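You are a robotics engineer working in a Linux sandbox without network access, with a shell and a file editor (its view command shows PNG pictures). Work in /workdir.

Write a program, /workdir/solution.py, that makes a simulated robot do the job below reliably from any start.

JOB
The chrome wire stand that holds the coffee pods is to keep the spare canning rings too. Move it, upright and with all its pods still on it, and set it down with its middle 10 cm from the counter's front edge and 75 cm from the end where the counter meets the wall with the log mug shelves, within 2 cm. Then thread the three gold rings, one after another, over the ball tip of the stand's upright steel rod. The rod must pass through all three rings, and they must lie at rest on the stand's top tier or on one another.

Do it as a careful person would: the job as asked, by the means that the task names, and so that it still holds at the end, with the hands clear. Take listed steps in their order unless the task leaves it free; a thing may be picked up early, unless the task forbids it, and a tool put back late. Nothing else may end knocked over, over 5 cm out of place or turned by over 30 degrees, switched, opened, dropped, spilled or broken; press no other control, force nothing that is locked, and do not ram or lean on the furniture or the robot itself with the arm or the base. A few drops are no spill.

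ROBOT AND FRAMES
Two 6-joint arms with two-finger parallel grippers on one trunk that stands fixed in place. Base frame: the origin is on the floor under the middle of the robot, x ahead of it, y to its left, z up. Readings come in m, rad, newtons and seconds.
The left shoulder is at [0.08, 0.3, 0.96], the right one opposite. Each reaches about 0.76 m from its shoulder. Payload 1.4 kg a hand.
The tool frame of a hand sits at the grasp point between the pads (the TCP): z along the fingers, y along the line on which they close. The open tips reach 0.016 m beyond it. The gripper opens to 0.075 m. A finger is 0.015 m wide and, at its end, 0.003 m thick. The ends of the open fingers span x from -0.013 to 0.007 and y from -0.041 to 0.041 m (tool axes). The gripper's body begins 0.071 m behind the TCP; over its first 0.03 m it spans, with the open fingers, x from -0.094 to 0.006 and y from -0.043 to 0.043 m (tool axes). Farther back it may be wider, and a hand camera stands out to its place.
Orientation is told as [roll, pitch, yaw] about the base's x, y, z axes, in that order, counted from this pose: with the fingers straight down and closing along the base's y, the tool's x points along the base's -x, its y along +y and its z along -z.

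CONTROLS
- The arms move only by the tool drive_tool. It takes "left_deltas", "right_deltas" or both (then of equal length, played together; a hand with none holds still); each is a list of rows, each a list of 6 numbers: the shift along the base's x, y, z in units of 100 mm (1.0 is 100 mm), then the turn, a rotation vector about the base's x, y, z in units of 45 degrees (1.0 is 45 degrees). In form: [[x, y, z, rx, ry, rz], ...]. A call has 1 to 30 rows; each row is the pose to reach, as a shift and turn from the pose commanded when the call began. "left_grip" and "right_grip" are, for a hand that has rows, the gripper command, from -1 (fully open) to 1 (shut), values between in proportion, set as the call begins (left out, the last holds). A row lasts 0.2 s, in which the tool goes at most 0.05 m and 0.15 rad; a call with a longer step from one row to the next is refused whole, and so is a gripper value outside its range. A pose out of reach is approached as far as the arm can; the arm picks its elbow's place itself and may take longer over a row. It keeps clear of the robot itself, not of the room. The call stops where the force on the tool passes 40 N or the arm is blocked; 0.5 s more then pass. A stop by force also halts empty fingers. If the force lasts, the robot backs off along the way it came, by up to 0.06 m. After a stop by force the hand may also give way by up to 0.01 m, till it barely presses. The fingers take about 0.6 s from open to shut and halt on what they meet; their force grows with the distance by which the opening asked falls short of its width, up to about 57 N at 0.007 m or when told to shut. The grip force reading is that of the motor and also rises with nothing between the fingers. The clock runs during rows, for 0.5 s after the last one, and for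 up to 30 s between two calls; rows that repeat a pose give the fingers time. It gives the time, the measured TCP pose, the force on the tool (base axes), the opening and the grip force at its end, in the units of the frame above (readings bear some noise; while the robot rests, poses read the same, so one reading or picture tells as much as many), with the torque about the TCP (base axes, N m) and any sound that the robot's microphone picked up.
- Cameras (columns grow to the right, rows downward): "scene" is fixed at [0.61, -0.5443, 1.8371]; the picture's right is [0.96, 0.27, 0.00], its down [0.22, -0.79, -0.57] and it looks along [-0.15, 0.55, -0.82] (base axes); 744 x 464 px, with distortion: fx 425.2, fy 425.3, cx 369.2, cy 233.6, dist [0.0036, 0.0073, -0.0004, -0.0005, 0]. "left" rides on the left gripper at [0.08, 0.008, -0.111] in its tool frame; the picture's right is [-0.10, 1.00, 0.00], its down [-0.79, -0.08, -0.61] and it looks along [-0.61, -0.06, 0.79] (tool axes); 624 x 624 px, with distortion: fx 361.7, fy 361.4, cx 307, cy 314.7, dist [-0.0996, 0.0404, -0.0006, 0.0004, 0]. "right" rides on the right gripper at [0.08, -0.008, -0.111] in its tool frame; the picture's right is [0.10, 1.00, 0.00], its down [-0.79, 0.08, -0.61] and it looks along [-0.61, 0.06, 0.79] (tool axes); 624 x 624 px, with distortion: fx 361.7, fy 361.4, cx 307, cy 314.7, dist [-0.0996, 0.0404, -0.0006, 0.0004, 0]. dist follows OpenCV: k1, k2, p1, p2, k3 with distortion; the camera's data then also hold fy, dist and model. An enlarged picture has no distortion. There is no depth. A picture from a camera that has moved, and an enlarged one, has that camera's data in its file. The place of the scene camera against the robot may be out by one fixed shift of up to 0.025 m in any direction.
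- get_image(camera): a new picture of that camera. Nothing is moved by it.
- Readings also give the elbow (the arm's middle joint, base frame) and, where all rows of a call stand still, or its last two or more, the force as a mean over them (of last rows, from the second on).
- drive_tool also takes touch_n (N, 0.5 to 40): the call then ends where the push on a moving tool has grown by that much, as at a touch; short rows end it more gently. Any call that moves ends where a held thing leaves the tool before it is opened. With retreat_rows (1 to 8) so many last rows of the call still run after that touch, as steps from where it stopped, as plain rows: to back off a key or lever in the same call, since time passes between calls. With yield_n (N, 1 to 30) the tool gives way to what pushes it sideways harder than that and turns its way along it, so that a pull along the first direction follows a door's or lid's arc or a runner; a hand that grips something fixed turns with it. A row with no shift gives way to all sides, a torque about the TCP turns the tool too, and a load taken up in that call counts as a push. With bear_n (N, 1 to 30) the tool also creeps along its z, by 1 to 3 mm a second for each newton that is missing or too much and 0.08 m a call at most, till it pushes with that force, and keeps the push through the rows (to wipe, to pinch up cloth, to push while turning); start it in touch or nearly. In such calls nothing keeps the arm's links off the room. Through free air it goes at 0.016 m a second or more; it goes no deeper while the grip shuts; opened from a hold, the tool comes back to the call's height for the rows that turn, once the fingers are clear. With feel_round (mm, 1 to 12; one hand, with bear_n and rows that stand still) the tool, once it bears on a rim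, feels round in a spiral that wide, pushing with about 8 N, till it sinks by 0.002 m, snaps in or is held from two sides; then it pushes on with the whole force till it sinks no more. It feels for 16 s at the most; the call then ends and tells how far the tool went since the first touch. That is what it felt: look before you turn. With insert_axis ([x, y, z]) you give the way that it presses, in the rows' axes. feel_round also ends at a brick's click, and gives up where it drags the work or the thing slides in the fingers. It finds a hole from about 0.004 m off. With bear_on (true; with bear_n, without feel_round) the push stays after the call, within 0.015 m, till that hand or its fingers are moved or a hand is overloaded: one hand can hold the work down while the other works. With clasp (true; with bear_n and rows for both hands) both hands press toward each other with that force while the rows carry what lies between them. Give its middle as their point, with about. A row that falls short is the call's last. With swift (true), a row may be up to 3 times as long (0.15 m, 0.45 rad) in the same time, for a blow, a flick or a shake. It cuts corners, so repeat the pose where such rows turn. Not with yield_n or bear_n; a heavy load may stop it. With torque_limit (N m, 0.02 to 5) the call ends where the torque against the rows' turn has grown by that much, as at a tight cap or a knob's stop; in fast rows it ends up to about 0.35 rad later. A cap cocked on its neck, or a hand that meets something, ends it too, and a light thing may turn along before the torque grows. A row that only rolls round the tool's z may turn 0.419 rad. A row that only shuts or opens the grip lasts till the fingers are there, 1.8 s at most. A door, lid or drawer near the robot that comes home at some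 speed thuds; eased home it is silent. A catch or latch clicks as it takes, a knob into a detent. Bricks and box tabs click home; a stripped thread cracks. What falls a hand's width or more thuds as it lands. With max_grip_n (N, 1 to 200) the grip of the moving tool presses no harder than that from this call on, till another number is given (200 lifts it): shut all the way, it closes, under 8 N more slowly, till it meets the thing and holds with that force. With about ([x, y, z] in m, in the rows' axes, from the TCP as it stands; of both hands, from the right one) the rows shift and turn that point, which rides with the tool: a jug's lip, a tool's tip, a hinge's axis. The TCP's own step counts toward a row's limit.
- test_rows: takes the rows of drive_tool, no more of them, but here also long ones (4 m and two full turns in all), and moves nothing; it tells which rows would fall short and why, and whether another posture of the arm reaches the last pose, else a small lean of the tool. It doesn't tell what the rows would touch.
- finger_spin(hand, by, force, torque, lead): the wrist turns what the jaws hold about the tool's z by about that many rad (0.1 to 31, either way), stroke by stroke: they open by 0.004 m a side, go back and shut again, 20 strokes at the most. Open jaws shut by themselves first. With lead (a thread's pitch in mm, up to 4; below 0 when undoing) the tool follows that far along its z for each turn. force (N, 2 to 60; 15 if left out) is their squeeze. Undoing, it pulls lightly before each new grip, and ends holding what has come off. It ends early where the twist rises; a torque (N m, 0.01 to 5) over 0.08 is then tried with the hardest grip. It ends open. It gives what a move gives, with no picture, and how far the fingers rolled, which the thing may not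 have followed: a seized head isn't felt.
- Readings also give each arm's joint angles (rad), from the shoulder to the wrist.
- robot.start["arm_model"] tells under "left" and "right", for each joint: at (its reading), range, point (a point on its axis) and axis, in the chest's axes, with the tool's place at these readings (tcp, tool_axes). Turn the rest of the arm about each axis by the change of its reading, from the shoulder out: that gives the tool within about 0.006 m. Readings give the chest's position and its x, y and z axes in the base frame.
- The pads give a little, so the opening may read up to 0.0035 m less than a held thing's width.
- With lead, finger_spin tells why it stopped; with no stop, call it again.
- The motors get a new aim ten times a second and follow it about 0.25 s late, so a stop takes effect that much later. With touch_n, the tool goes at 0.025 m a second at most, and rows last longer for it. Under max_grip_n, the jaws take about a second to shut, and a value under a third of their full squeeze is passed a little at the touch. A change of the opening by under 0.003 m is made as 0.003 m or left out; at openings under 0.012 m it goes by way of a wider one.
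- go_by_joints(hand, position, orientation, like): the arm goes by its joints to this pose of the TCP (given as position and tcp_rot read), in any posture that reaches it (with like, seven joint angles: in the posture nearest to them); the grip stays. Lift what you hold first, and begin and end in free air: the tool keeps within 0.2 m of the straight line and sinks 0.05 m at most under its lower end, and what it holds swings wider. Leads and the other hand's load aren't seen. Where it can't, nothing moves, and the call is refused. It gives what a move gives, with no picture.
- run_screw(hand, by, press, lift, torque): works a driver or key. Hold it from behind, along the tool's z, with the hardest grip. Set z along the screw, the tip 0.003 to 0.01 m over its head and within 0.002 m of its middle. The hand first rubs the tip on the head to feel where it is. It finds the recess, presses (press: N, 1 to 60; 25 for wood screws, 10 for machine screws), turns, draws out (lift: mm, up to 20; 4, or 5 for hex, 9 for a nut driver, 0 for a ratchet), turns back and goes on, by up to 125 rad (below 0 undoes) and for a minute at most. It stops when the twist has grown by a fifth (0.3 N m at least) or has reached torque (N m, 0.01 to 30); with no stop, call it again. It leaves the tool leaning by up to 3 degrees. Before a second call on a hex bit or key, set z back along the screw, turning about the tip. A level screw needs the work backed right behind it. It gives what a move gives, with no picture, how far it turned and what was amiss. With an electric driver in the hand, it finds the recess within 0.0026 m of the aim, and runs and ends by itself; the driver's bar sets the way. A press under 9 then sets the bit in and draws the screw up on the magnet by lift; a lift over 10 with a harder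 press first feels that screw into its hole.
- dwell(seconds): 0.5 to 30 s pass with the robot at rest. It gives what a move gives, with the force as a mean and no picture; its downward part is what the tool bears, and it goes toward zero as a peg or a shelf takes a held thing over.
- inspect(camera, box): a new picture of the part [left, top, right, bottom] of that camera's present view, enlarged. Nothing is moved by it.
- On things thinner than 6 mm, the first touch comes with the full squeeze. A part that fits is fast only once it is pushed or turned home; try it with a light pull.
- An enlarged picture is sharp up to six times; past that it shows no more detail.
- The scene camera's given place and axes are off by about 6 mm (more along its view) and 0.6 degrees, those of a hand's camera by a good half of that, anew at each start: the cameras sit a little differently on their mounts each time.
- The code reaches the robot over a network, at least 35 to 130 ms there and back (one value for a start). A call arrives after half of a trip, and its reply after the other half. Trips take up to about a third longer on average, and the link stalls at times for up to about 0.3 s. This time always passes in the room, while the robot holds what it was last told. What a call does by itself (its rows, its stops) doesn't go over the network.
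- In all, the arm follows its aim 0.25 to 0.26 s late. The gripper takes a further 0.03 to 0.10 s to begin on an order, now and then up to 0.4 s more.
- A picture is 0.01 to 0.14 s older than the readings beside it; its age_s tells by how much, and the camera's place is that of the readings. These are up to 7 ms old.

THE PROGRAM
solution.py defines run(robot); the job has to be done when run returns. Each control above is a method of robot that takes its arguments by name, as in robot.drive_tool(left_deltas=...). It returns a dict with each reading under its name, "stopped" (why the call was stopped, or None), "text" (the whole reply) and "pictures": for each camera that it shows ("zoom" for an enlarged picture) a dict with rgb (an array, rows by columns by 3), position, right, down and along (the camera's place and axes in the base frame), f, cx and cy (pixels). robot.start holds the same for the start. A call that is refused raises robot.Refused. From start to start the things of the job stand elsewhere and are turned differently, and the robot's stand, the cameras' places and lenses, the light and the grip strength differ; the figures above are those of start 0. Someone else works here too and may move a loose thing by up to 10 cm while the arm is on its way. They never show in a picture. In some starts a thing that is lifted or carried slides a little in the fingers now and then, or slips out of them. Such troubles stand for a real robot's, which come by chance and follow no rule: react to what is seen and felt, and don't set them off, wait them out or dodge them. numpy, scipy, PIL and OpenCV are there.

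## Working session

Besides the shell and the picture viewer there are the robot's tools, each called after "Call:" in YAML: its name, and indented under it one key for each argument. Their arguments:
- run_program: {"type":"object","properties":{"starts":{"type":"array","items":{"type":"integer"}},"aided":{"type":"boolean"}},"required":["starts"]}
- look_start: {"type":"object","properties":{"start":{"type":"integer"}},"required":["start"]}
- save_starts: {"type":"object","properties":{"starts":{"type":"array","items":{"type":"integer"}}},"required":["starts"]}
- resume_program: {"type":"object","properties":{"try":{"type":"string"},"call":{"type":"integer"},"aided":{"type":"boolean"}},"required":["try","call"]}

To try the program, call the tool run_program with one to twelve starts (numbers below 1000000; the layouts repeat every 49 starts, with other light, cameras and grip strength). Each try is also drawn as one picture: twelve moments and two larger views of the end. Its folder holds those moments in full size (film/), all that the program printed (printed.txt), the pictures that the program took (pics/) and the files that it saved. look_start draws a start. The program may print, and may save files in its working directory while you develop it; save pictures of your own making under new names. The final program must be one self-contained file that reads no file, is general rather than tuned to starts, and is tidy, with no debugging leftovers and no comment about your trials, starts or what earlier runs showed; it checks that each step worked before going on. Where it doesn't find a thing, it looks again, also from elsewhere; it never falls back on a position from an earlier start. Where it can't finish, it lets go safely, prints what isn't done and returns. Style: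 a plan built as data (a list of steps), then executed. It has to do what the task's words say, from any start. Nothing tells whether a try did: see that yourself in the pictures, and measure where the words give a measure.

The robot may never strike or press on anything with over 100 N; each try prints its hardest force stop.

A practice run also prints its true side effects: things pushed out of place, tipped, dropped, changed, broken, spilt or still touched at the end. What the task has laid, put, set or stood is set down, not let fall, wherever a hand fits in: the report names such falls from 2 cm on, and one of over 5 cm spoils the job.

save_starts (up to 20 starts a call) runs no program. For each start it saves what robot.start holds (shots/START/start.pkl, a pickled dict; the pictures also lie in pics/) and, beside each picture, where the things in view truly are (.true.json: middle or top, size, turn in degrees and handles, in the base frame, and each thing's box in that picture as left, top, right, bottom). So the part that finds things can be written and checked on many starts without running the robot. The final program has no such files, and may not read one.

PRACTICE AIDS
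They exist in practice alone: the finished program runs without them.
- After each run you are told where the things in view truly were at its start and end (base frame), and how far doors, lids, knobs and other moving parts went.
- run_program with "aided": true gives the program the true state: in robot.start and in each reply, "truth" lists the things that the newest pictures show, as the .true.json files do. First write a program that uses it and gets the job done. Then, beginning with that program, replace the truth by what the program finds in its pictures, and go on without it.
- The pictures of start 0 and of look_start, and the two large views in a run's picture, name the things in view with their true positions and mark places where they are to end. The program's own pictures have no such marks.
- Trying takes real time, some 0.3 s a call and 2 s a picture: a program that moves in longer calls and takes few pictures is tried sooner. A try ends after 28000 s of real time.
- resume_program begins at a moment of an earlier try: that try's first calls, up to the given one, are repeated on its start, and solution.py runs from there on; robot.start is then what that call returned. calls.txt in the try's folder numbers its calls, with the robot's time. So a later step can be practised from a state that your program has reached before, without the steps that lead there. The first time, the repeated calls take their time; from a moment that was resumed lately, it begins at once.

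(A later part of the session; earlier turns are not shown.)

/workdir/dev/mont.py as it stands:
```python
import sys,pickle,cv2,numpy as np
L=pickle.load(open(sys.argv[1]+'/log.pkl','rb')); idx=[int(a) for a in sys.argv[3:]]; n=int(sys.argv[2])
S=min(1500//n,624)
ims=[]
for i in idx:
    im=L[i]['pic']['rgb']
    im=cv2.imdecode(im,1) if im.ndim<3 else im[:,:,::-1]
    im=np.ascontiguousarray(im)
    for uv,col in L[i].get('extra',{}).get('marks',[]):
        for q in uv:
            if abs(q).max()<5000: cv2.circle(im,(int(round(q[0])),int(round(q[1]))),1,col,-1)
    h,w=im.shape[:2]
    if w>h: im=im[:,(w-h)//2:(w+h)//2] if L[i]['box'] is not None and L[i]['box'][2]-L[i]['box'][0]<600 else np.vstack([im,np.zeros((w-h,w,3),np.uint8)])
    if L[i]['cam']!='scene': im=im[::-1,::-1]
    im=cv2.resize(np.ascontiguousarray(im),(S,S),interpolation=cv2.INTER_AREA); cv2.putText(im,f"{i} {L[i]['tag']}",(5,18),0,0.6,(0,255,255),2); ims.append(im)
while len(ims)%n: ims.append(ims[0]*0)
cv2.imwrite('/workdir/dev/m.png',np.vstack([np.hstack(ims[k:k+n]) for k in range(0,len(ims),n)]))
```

View /workdir/dev/m.png

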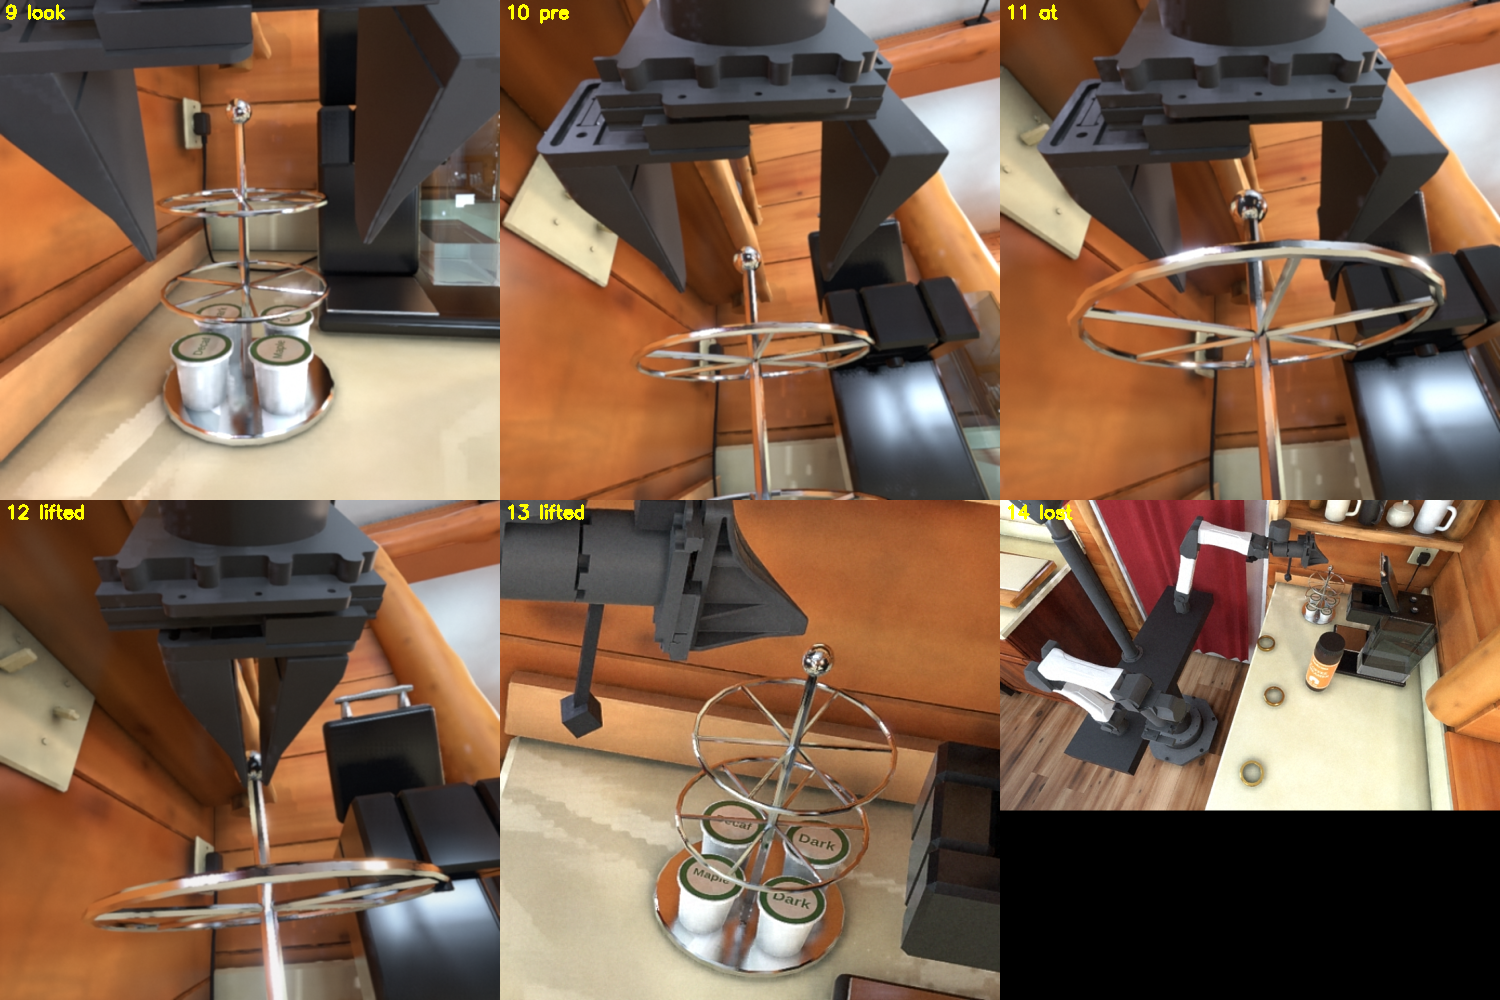

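Call:
run_program:
  starts: [1,2,3]
  aided: true

```text
start 1: the program ran to its end; ended at 225 s after 169 calls; force stops 0; side effects: none; picture: runs/008_start1/film.png
truly, at the start (base frame, m): pod stand middle [0.653, 0.334, 1.035], turned 94.0 degrees; canning ring middle [0.502, 0.201, 0.917], turned 43.0 degrees; canning ring middle [0.562, 0.034, 0.917], turned -24.0 degrees; canning ring middle [0.61, -0.302, 0.917], turned -162.0 degrees; coffee pod middle [0.619, 0.363, 0.94], turned 94.0 degrees; coffee pod middle [0.687, 0.305, 0.94], turned 94.0 degrees; coffee pod middle [0.682, 0.368, 0.94], turned 94.0 degrees; coffee cabinet left drawer middle [0.667, 0.292, 0.742], slid to 0.0 (shut 0.0, open 0.384); coffee cabinet right drawer middle [0.667, -0.224, 0.742], slid to 0.0 (shut 0.0, open 0.384); back door lever middle [0.298, 0.681, 0.98], turned to -0.0 degrees (shut 0.0, open 45.0); creamer canister middle [0.715, 0.08, 1.035], turned -25.0 degrees
truly, at the end (base frame, m): pod stand middle [0.539, -0.159, 1.035], turned 43.0 degrees; canning ring middle [0.538, -0.159, 1.116], turned -18.0 degrees; canning ring middle [0.542, -0.158, 1.101], turned -74.0 degrees; canning ring middle [0.538, -0.158, 1.086], turned -146.0 degrees; coffee pod middle [0.494, -0.158, 0.94], turned 43.0 degrees; coffee pod middle [0.538, -0.204, 0.94], turned 43.0 degrees; coffee pod middle [0.54, -0.114, 0.94], turned 43.0 degrees; coffee pod middle [0.584, -0.16, 0.94], turned 43.0 degrees; back door lever middle [0.298, 0.681, 0.98], turned to -0.0 degrees (shut 0.0, open 45.0); red door curtain middle [0.005, 0.522, 1.195], turned to 0.0 degrees (shut 0.0, open 80.0)
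truly, parts that move: coffee cabinet left drawer slides from 0 (shut) to 384 (open) mm: 0 at the start, 0 to 0 on the way, 0 at the end; coffee cabinet right drawer slides from 0 (shut) to 384 (open) mm: 0 at the start, 0 to 0 on the way, 0 at the end; back door lever turns from 0 (shut) to 45 (open) degrees: -0 at the start, -0 to -0 on the way, -0 at the end; red door curtain turns from 0 (shut) to 80 (open) degrees: 0 at the start, 0 to 0 on the way, 0 at the end; coffee maker lid turns from 0 (shut) to 75 (open) degrees: 54.9 at the start, 54.9 to 54.9 on the way, 54.9 at the end; pod coffee maker small cup button slides from 0 (shut) to 3 (open) mm: -0 at the start, -0 to -0 on the way, -0 at the end; pod coffee maker large cup button slides from 0 (shut) to 3 (open) mm: -0 at the start, -0 to -0 on the way, -0 at the end; ceiling light switch turns from -25 (shut) to 25 (open) degrees: -25 at the start, -25 to -25 on the way, -25 at the end
41] PIC 61 right ringfar 
[142] t=189.6 right rows=3 at [0.4825, 0.0771, 0.967] tilt 45.2 yaw 41.6 gap 0.0399 F [-6.9, -6.0, -2.9]  
[143] PIC 62 right ringpre 
[144] t=191.7 right rows=5 at [0.4819, 0.0782, 0.9345] tilt 45.3 yaw 41.7 gap 0.0399 F [1.6, 0.9, 6.3]  
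[145] t=192.6 right rows=1 at [0.4823, 0.0777, 0.9342] tilt 45.3 yaw 41.7 gap 0.0399 F [-1.5, 0.0, 4.1]  
[146] t=193.4 right rows=1 at [0.482, 0.078, 0.9341] tilt 45.3 yaw 41.7 gap 0.0399 F [-2.2, -2.2, 3.4]  
[147] t=194.2 right rows=1 at [0.4829, 0.0767, 0.9341] tilt 45.3 yaw 41.7 gap 0.0399 F [-4.3, -4.3, 2.8]  
[148] PIC 63 right ringat 
[149] t=196.2 right rows=3 at [0.4841, 0.0777, 0.9341] tilt 45.6 yaw 41.9 gap 0.0057 F [-4.2, -3.2, 2.0]  
[150] t=197.4 right rows=3 at [0.4835, 0.0768, 0.9625] tilt 44.8 yaw 41.8 gap 0.0069 F [-0.2, -0.2, -2.7]  
[151] PIC 64 right held [('canni', [0.512, 0.046, 0.943], 2)]
rider [ 0.0133 -0.0419  0.0144]
[152] t=202.8 right rows=20 at [0.5201, -0.1216, 1.2108] tilt 58.5 yaw 20.6 gap 0.0054 F [6.1, 3.2, 4.5]  
[153] PIC 65 right above [('canni', [0.54, -0.154, 1.192], 15)]
above err [ 0.001  0.005 -0.003]
[154] t=206.7 right rows=12 at [0.5218, -0.125, 1.1443] tilt 44.7 yaw 20.5 gap 0.0054 F [8.2, 3.3, 5.2]  
[155] t=207.7 right rows=1 at [0.5236, -0.1256, 1.1684] tilt 49.1 yaw 20.2 gap 0.0054 F [6.5, 2.2, 5.3]  
[156] t=208.6 right rows=1 at [0.5194, -0.1243, 1.1491] tilt 45.3 yaw 20.6 gap 0.0054 F [-6.7, -2.8, -6.2]  
[157] t=209.5 right rows=1 at [0.5241, -0.1257, 1.1627] tilt 48.2 yaw 20.1 gap 0.0054 F [-4.8, -1.5, -4.9]  
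[158] PIC 66 right through [('canni', [0.541, -0.159, 1.144], 5)]
through err [0.002  0.     0.0075]
[159] t=212.4 right rows=9 at [0.5206, -0.1233, 1.1358] tilt 46.7 yaw 20.4 gap 0.0054 F [5.4, 2.3, 6.5]  
[160] PIC 67 right seated [('canni', [0.538, -0.16, 1.118], 3)]
[161] t=214.4 right rows=3 at [0.5192, -0.1241, 1.1342] tilt 46.3 yaw 20.6 gap 0.0222 F [-2.2, -1.0, -0.9]  
[162] PIC 68 right opened [('canni', [0.538, -0.159, 1.116], 0)]
[163] t=217.8 right rows=11 at [0.4725, -0.1424, 1.1716] tilt 45.8 yaw 20.3 gap 0.0222 F [0.2, 0.6, -0.3]  
[164] PIC 69 right clear 
[165] t=220.3 right rows=3 at [0.4718, -0.1428, 1.1739] tilt 46.3 yaw 20.3 gap 0.075 F [1.2, -0.3, 0.7]  
[166] t=221.5 right rows=3 at [0.4141, -0.195, 1.1509] tilt 44.8 yaw 16.5 gap 0.075 F [3.8, 2.4, 5.1]  
[167] PIC 70 right check 
[168] t=224.6 right rows=10 at [0.2699, -0.2997, 1.0011] tilt 15.7 yaw 0.0 gap 0.075 F [2.4, 1.4, 3.3]  
[169] PIC 71 scene check

start 2: the program ran to its end; ended at 206 s after 166 calls; force stops 0; side effects: none; picture: runs/008_start2/film.png
truly, at the start (base frame, m): pod stand middle [0.638, 0.305, 1.035], turned 94.0 degrees; canning ring middle [0.531, 0.133, 0.917], turned 158.0 degrees; canning ring middle [0.601, 0.017, 0.917], turned 168.0 degrees; canning ring middle [0.587, -0.454, 0.917], turned -52.0 degrees; coffee pod middle [0.604, 0.334, 0.94], turned 94.0 degrees; coffee pod middle [0.609, 0.271, 0.94], turned 94.0 degrees; coffee pod middle [0.667, 0.339, 0.94], turned 94.0 degrees; coffee pod middle [0.672, 0.276, 0.94], turned 94.0 degrees; coffee cabinet right drawer middle [0.667, -0.274, 0.742], slid to 0.0 (shut 0.0, open 0.384); coffee cabinet left drawer middle [0.667, 0.242, 0.742], slid to 0.0 (shut 0.0, open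 0.384); back door lever middle [0.298, 0.631, 0.98], turned to -0.0 degrees (shut 0.0, open 45.0); creamer canister middle [0.715, 0.03, 1.035], turned -25.0 degrees
truly, at the end (base frame, m): pod stand middle [0.539, -0.201, 1.035], turned 26.0 degrees; canning ring middle [0.538, -0.201, 1.116], turned 110.0 degrees; canning ring middle [0.537, -0.202, 1.101], turned 128.0 degrees; canning ring middle [0.54, -0.201, 1.086], turned -16.0 degrees; coffee pod middle [0.497, -0.187, 0.94], turned 26.0 degrees; coffee pod middle [0.526, -0.244, 0.94], turned 26.0 degrees; coffee pod middle [0.553, -0.158, 0.94], turned 26.0 degrees; coffee pod middle [0.582, -0.215, 0.94], turned 26.0 degrees; back door lever middle [0.298, 0.631, 0.98], turned to -0.0 degrees (shut 0.0, open 45.0); red door curtain middle [0.005, 0.472, 1.195], turned to 0.0 degrees (shut 0.0, open 80.0)
truly, parts that move: coffee cabinet right drawer slides from 0 (shut) to 384 (open) mm: 0 at the start, 0 to 0 on the way, 0 at the end; coffee cabinet left drawer slides from 0 (shut) to 384 (open) mm: 0 at the start, 0 to 0 on the way, 0 at the end; back door lever turns from 0 (shut) to 45 (open) degrees: -0 at the start, -0 to -0 on the way, -0 at the end; red door curtain turns from 0 (shut) to 80 (open) degrees: 0 at the start, 0 to 0 on the way, 0 at the end; coffee maker lid turns from 0 (shut) to 75 (open) degrees: 54.9 at the start, 54.9 to 54.9 on the way, 54.9 at the end; pod coffee maker small cup button slides from 0 (shut) to 3 (open) mm: -0 at the start, -0 to -0 on the way, -0 at the end; pendant light switch turns from -25 (shut) to 25 (open) degrees: 25 at the start, 25 to 25 on the way, 25 at the end; ceiling light switch turns from -25 (shut) to 25 (open) degrees: -25 at the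 start, -25 to -25 on the way, -25 at the end
48, 0.0052, 1.0102] tilt 42.7 yaw 38.4 gap 0.0398 F [-7.0, -5.7, -3.6]  
[139] PIC 59 right ringfar 
[140] t=176.1 right rows=3 at [0.4853, 0.0305, 0.9681] tilt 45.4 yaw 37.8 gap 0.0398 F [-2.1, -0.3, 0.0]  
[141] t=176.8 right rows=1 at [0.4831, 0.0323, 0.9652] tilt 44.8 yaw 38.1 gap 0.0398 F [-3.7, -3.6, -0.8]  
[142] PIC 60 right ringpre 
[143] t=178.8 right rows=5 at [0.485, 0.0316, 0.9362] tilt 45.4 yaw 38.0 gap 0.0398 F [1.3, 1.1, 5.5]  
[144] t=179.6 right rows=1 at [0.4845, 0.0325, 0.936] tilt 45.4 yaw 38.1 gap 0.0396 F [1.0, 1.1, 7.6]  
[145] t=180.3 right rows=1 at [0.4847, 0.0322, 0.9356] tilt 45.7 yaw 38.1 gap 0.0396 F [-1.6, -0.8, 6.5]  
[146] t=181.1 right rows=1 at [0.4847, 0.0318, 0.9355] tilt 45.5 yaw 37.9 gap 0.0398 F [-5.5, -5.2, 4.2]  
[147] PIC 61 right ringat 
[148] t=183.0 right rows=3 at [0.4856, 0.0329, 0.9354] tilt 45.7 yaw 38.2 gap 0.006 F [-4.9, -3.4, 2.8]  
[149] t=184.2 right rows=3 at [0.4854, 0.0335, 0.9657] tilt 45.3 yaw 38.2 gap 0.006 F [0.1, -0.8, -2.2]  
[150] PIC 62 right held [('canni', [0.513, 0.005, 0.949], 5)]
rider [ 0.009  -0.0395  0.0146]
[151] t=189.1 right rows=19 at [0.5197, -0.165, 1.2097] tilt 55.5 yaw 16.1 gap 0.006 F [-3.6, -0.9, -4.0]  
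[152] PIC 63 right above [('canni', [0.536, -0.195, 1.195], 12)]
above err [-0.003  0.006  0.   ]
[153] t=192.1 right rows=10 at [0.5267, -0.1704, 1.147] tilt 43.8 yaw 16.0 gap 0.006 F [1.8, 0.8, 1.7]  
[154] t=192.9 right rows=1 at [0.5288, -0.1696, 1.1506] tilt 45.2 yaw 15.5 gap 0.006 F [7.7, 1.9, 6.1]  
[155] PIC 64 right through [('canni', [0.543, -0.203, 1.135], 4)]
through err [ 0.004  -0.002  -0.0015]
[156] t=195.0 right rows=6 at [0.5234, -0.1674, 1.1335] tilt 45.9 yaw 15.6 gap 0.006 F [6.4, 1.3, 4.7]  
[157] PIC 65 right seated [('canni', [0.538, -0.201, 1.119], 4), ('canni', [0.537, -0.202, 1.101], 0)]
[158] t=196.7 right rows=3 at [0.5226, -0.1673, 1.1314] tilt 45.5 yaw 15.7 gap 0.0218 F [5.4, -0.7, 3.6]  
[159] PIC 66 right opened [('canni', [0.538, -0.201, 1.116], 0)]
[160] t=199.9 right rows=11 at [0.476, -0.1808, 1.1701] tilt 45.1 yaw 15.6 gap 0.0218 F [3.9, 0.6, 3.2]  
[161] PIC 67 right clear 
[162] t=201.9 right rows=3 at [0.4751, -0.1814, 1.1703] tilt 45.3 yaw 15.6 gap 0.075 F [-1.0, -0.8, -1.9]  
[163] t=203.1 right rows=3 at [0.4109, -0.2246, 1.1488] tilt 45.0 yaw 12.0 gap 0.075 F [5.2, 2.8, 4.3]  
[164] PIC 68 right check 
[165] t=205.8 right rows=9 at [0.2703, -0.2979, 1.0023] tilt 15.3 yaw 0.2 gap 0.075 F [3.2, 2.2, 2.3]  
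[166] PIC 69 scene check

start 3: the program crashed; ended at 52 s after 38 calls; force stops 0; side effects: none; picture: runs/008_start3/film.png
truly, at the start (base frame, m): pod stand middle [0.69, 0.477, 1.035], turned 83.0 degrees; canning ring middle [0.614, 0.258, 0.917], turned 111.0 degrees; canning ring middle [0.646, 0.029, 0.917], turned 154.0 degrees; canning ring middle [0.693, -0.302, 0.917], turned 165.0 degrees; coffee pod middle [0.655, 0.449, 0.94], turned 83.0 degrees; coffee pod middle [0.662, 0.512, 0.94], turned 83.0 degrees; coffee cabinet left drawer middle [0.717, 0.292, 0.742], slid to 0.0 (shut 0.0, open 0.384); coffee pod middle [0.718, 0.442, 0.94], turned 83.0 degrees; coffee cabinet right drawer middle [0.717, -0.224, 0.742], slid to 0.0 (shut 0.0, open 0.384); coffee pod middle [0.725, 0.505, 0.94], turned 83.0 degrees; back door lever middle [0.348, 0.681, 0.98], turned to -0.0 degrees (shut 0.0, open 45.0)
truly, at the end (base frame, m): pod stand middle [0.597, -0.147, 1.035], turned 10.0 degrees; coffee counter top [0.822, -0.802, 0.91], turned -90.0 degrees; canning ring middle [0.614, 0.258, 0.917], turned 111.0 degrees; canning ring middle [0.646, 0.029, 0.917], turned 154.0 degrees; canning ring middle [0.693, -0.302, 0.917], turned 165.0 degrees; coffee pod middle [0.572, -0.184, 0.94], turned 10.0 degrees; coffee pod middle [0.56, -0.122, 0.94], turned 10.0 degrees; red door curtain middle [0.055, 0.522, 1.195], turned to 0.0 degrees (shut 0.0, open 80.0); back door lever middle [0.348, 0.681, 0.98], turned to -0.0 degrees (shut 0.0, open 45.0); coffee pod middle [0.634, -0.172, 0.94], turned 10.0 degrees; coffee pod middle [0.623, -0.11, 0.94], turned 10.0 degrees
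truly, parts that move: coffee cabinet left drawer slides from 0 (shut) to 384 (open) mm: 0 at the start, 0 to 0 on the way, 0 at the end; coffee cabinet right drawer slides from 0 (shut) to 384 (open) mm: 0 at the start, 0 to 0 on the way, 0 at the end; back door lever turns from 0 (shut) to 45 (open) degrees: -0 at the start, -0 to -0 on the way, -0 at the end; red door curtain turns from 0 (shut) to 80 (open) degrees: 0 at the start, 0 to 0 on the way, 0 at the end; coffee maker lid turns from 0 (shut) to 75 (open) degrees: 54.9 at the start, 54.9 to 54.9 on the way, 54.9 at the end; pod coffee maker small cup button slides from 0 (shut) to 3 (open) mm: -0 at the start, -0 to -0 on the way, -0 at the end; ceiling light switch turns from -25 (shut) to 25 (open) degrees: -25 at the start, -25 to -25 on the way, -25 at the end; pendant light switch turns from -25 (shut) to 25 (open) degrees: 25 at the start, 25 to 25 on the way, 25 at the end
0.0023] Spot(point=array([ 0.5857, -0.1486,  1.1542]), tilt=np.float64(85.19987780927768), yaw=np.float64(-35.80564153213454))
[25] t=33.8 left rows=4 at [0.59, -0.1492, 1.1189] tilt 84.3 yaw -35.0 gap 0.0073 F [-2.2, 2.7, -1.2] stopped in row 4 (left hand): the arm was blocked; the commanded pose is now the measured one ['stops so far: 1', 'stopped in row 4 (left hand): the arm was blocked; the commanded pose is now the measured one']
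[26] PIC 15 scene low [('pod s', [0.596, -0.149, 1.037], 2)]
[27] t=35.3 left rows=2 at [0.5902, -0.1484, 1.1182] tilt 86.0 yaw -35.3 gap 0.0073 F [4.9, -3.1, 1.7]  ['stops so far: 1']
[28] PIC 16 scene down [('pod s', [0.596, -0.148, 1.037], 1)]
[29] PIC 17 left down 
[30] t=38.7 left rows=3 at [0.5911, -0.1467, 1.117] tilt 85.8 yaw -35.0 gap 0.0749 F [-1.9, 1.2, -1.4]  ['stops so far: 1']
[31] t=40.5 left rows=6 at [0.4994, -0.0864, 1.12] tilt 86.1 yaw -35.0 gap 0.0749 F [5.9, -4.3, 1.7]  ['stops so far: 1']
[32] t=44.9 left rows=19 at [0.2703, 0.3004, 1.0032] tilt 15.4 yaw -0.2 gap 0.0749 F [-0.6, -1.1, 1.7]  ['stops so far: 1']
[33] PIC 18 scene placed [('pod s', [0.597, -0.147, 1.035], 0)]
[34] t=47.4 right rows=7 at [0.4074, -0.202, 1.1079] tilt 44.7 yaw 16.2 gap 0.0749 F [-3.8, -1.0, -5.6]  ['stops so far: 1']
[35] PIC 19 right look 
[36] t=50.2 right rows=9 at [0.2703, -0.3021, 0.9952] tilt 14.0 yaw 0.6 gap 0.0749 F [0.9, 1.7, 3.4]  ['stops so far: 1']
[37] PIC 20 scene full 
[38] t=52.1 left rows=3 at [0.2704, 0.301, 1.0021] tilt 15.1 yaw -0.3 gap 0.0399 F [-0.9, 0.5, 0.8]  ['stops so far: 1']
Traceback (most recent call last):
  File "solution.py", line 367, in run
    try: _run(SPY)
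         ~~~~^^^^^
  File "solution.py", line 314, in run
    rider,t=pick(L,P,1); T=np.array([G[0]-.03,G[1]+.21,.9175]); y=L.bearing(T)+5
            ~~~~^^^^^^^
  File "solution.py", line 299, in pick
    a.go(Spot(at_height(a.base+.28*heading(yaw),1.02),35,yaw),Spot(g+.08*UP-.05*heading(yaw),42,yaw)); shoot(a.side,P,.13,'ringfar')
    ~~~~^^^^^^^^^^^^^^^^^^^^^^^^^^^^^^^^^^^^^^^^^^^^^^^^^^^^^^^^^^^^^^^^^^^^^^^^^^^^^^^^^^^^^^^^^^^^^
  File "solution.py", line 229, in go
    raise Trouble(f"the {self.side} hand cannot reach {np.round(spots[-1].point, 2)}")
<run_path>.Trouble: the left hand cannot reach [ 0.67 -0.24  1.01]
```

```bash
cd /workdir; for s in 1 2 3; do echo == $s; grep -n -A16 "PIC 11 left at" runs/008_start$s/printed.txt | cut -d- -f2- | cut -c1-190; done; grep -h rider runs/008_start*/printed.txt; python3 dev/mont.py runs/008_start2 4 19 59 60 61 62 63 64 65 66 67 68 69
```

```text
== 1
16:[16] PIC 11 left at 
[17] t=16.7 left rows=3 at [0.6527, 0.3346, 1.1123] tilt 84.6 yaw 8.1 gap 0.0075 F [-4.7, -0.6, 0.2]  
[18] t=18.3 left rows=5 at [0.6522, 0.3324, 1.1419] tilt 83.3 yaw 7.9 gap 0.0075 F [-4.5, 0.6, -10.4]  
zerr 0.008400000000000185 compliance 0.012446435898368323 tilt -1.2589719122356087
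[19] t=19.2 left rows=1 at [0.6529, 0.3353, 1.1471] tilt 84.1 yaw 8.1 gap 0.0075 F [7.5, -1.7, -3.5]  
load 4.972424399082067
zerr 0.0032000000000000917 compliance 0.01251821280960114 tilt -0.45801175855497434
[20] PIC 12 left lifted [('pod s', [0.655, 0.334, 1.067], 1)]
[21] PIC 13 scene lifted [('pod s', [0.655, 0.335, 1.067], 1)]
[22] t=27.0 left rows=30 at [0.5388, -0.0474, 1.1494] tilt 84.5 yaw -28.9 gap 0.0075 F [-5.5, 5.9, -8.1]  
[23] t=29.0 left rows=7 at [0.5378, -0.151, 1.1508] tilt 84.3 yaw -38.3 gap 0.0075 F [-10.4, 11.3, -10.1]  
[24] PIC 14 scene over [('pod s', [0.538, -0.157, 1.068], 1)]
ERR [-0.0022 -0.001   0.0005] Spot(point=array([ 0.5378, -0.151 ,  1.1508]), tilt=np.float64(84.28232170307822), yaw=np.float64(-38.27614626491306))
[25] t=30.8 left rows=4 at [0.5411, -0.1499, 1.1204] tilt 83.9 yaw -38.0 gap 0.0075 F [6.3, -6.9, -1.2]  
[26] PIC 15 scene low [('pod s', [0.539, -0.158, 1.036], 0)]
[27] t=32.5 left rows=3 at [0.5414, -0.1519, 1.1163] tilt 85.7 yaw -38.1 gap 0.0075 F [4.7, -5.0, 2.5]  
[28] PIC 16 scene down [('pod s', [0.539, -0.159, 1.035], 0)]
== 2
16:[16] PIC 11 left at 
[17] t=15.5 left rows=3 at [0.6377, 0.306, 1.1118] tilt 84.7 yaw 5.4 gap 0.0076 F [-4.7, -0.8, -0.3]  
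[18] t=17.3 left rows=5 at [0.6368, 0.3079, 1.1391] tilt 83.3 yaw 5.4 gap 0.0072 F [6.8, -0.4, -4.1]  
zerr 0.010699999999999932 compliance 0.012217193326197296 tilt -1.4119304739936354
[19] t=18.0 left rows=1 at [0.6368, 0.3061, 1.1445] tilt 84.3 yaw 5.7 gap 0.0072 F [0.8, -0.4, -7.3]  
load 5.11307043279238
zerr 0.00529999999999986 compliance 0.01227431457623471 tilt -0.43804781985723196
[20] t=18.8 left rows=1 at [0.6369, 0.3064, 1.1458] tilt 84.3 yaw 5.3 gap 0.0072 F [0.4, 0.2, -4.3]  
load 5.415327636398937
[21] PIC 12 left lifted [('pod s', [0.638, 0.305, 1.067], 1)]
[22] PIC 13 scene lifted 
[23] t=26.0 left rows=30 at [0.5396, -0.0837, 1.155] tilt 85.5 yaw -31.3 gap 0.0072 F [-6.6, 6.7, -9.6]  
[24] t=28.1 left rows=8 at [0.5382, -0.1998, 1.1582] tilt 85.6 yaw -41.4 gap 0.0072 F [-9.1, 10.5, -11.0]  
[25] PIC 14 scene over [('pod s', [0.54, -0.201, 1.074], 2)]
ERR [-0.0018  0.0002  0.0084] Spot(point=array([ 0.5382, -0.1998,  1.1582]), tilt=np.float64(85.60021015233077), yaw=np.float64(-41.36957909011369))
[26] t=30.1 left rows=5 at [0.5417, -0.2001, 1.1232] tilt 85.2 yaw -41.2 gap 0.0072 F [7.3, -7.7, -0.9]  
[27] PIC 15 scene low [('pod s', [0.541, -0.203, 1.037], 1)]
== 3
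16:[16] PIC 11 left at 
[17] t=17.7 left rows=3 at [0.6889, 0.4773, 1.1139] tilt 84.9 yaw 36.0 gap 0.0077 F [-6.2, -1.3, 0.2]  
[18] t=19.3 left rows=5 at [0.6884, 0.4759, 1.1448] tilt 84.4 yaw 35.9 gap 0.0077 F [-8.4, -1.0, -9.3]  
zerr 0.007099999999999884 compliance 0.012381383336481526 tilt -0.5364222304883839
[19] t=20.1 left rows=1 at [0.6889, 0.4768, 1.1517] tilt 84.8 yaw 35.9 gap 0.0077 F [7.0, 1.2, -2.2]  
load 4.901409104696396
zerr 0.00019999999999997797 compliance 0.01242447707722447 tilt -0.1427113237340052
[20] PIC 12 left lifted [('pod s', [0.692, 0.48, 1.07], 2)]
[21] PIC 13 scene lifted 
[22] t=27.6 left rows=30 at [0.5892, 0.0822, 1.1505] tilt 84.6 yaw -13.8 gap 0.0073 F [-7.1, 4.2, -8.6]  
[23] t=31.4 left rows=16 at [0.5857, -0.1486, 1.1542] tilt 85.2 yaw -35.8 gap 0.0073 F [-8.8, 7.3, -9.8]  
[24] PIC 14 scene over [('pod s', [0.594, -0.15, 1.07], 2)]
ERR [-0.0043  0.0014  0.0023] Spot(point=array([ 0.5857, -0.1486,  1.1542]), tilt=np.float64(85.19987780927768), yaw=np.float64(-35.80564153213454))
[25] t=33.8 left rows=4 at [0.59, -0.1492, 1.1189] tilt 84.3 yaw -35.0 gap 0.0073 F [-2.2, 2.7, -1.2] stopped in row 4 (left hand): the arm was blocked; the commanded pose is now the measure
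[26] PIC 15 scene low [('pod s', [0.596, -0.149, 1.037], 2)]
[27] t=35.3 left rows=2 at [0.5902, -0.1484, 1.1182] tilt 86.0 yaw -35.3 gap 0.0073 F [4.9, -3.1, 1.7]  ['stops so far: 1']
[28] PIC 16 scene down [('pod s', [0.596, -0.148, 1.037], 1)]
rider [0.0066 0.0329 0.0153]
rider [ 0.0138 -0.0403  0.0119]
rider [ 0.0133 -0.0419  0.0144]
rider [0.0129 0.0375 0.0137]
rider [ 0.0095 -0.0399  0.0152]
rider [ 0.009  -0.0395  0.0146]
    rider,t=pick(L,P,1); T=np.array([G[0]-.03,G[1]+.21,.9175]); y=L.bearing(T)+5
```

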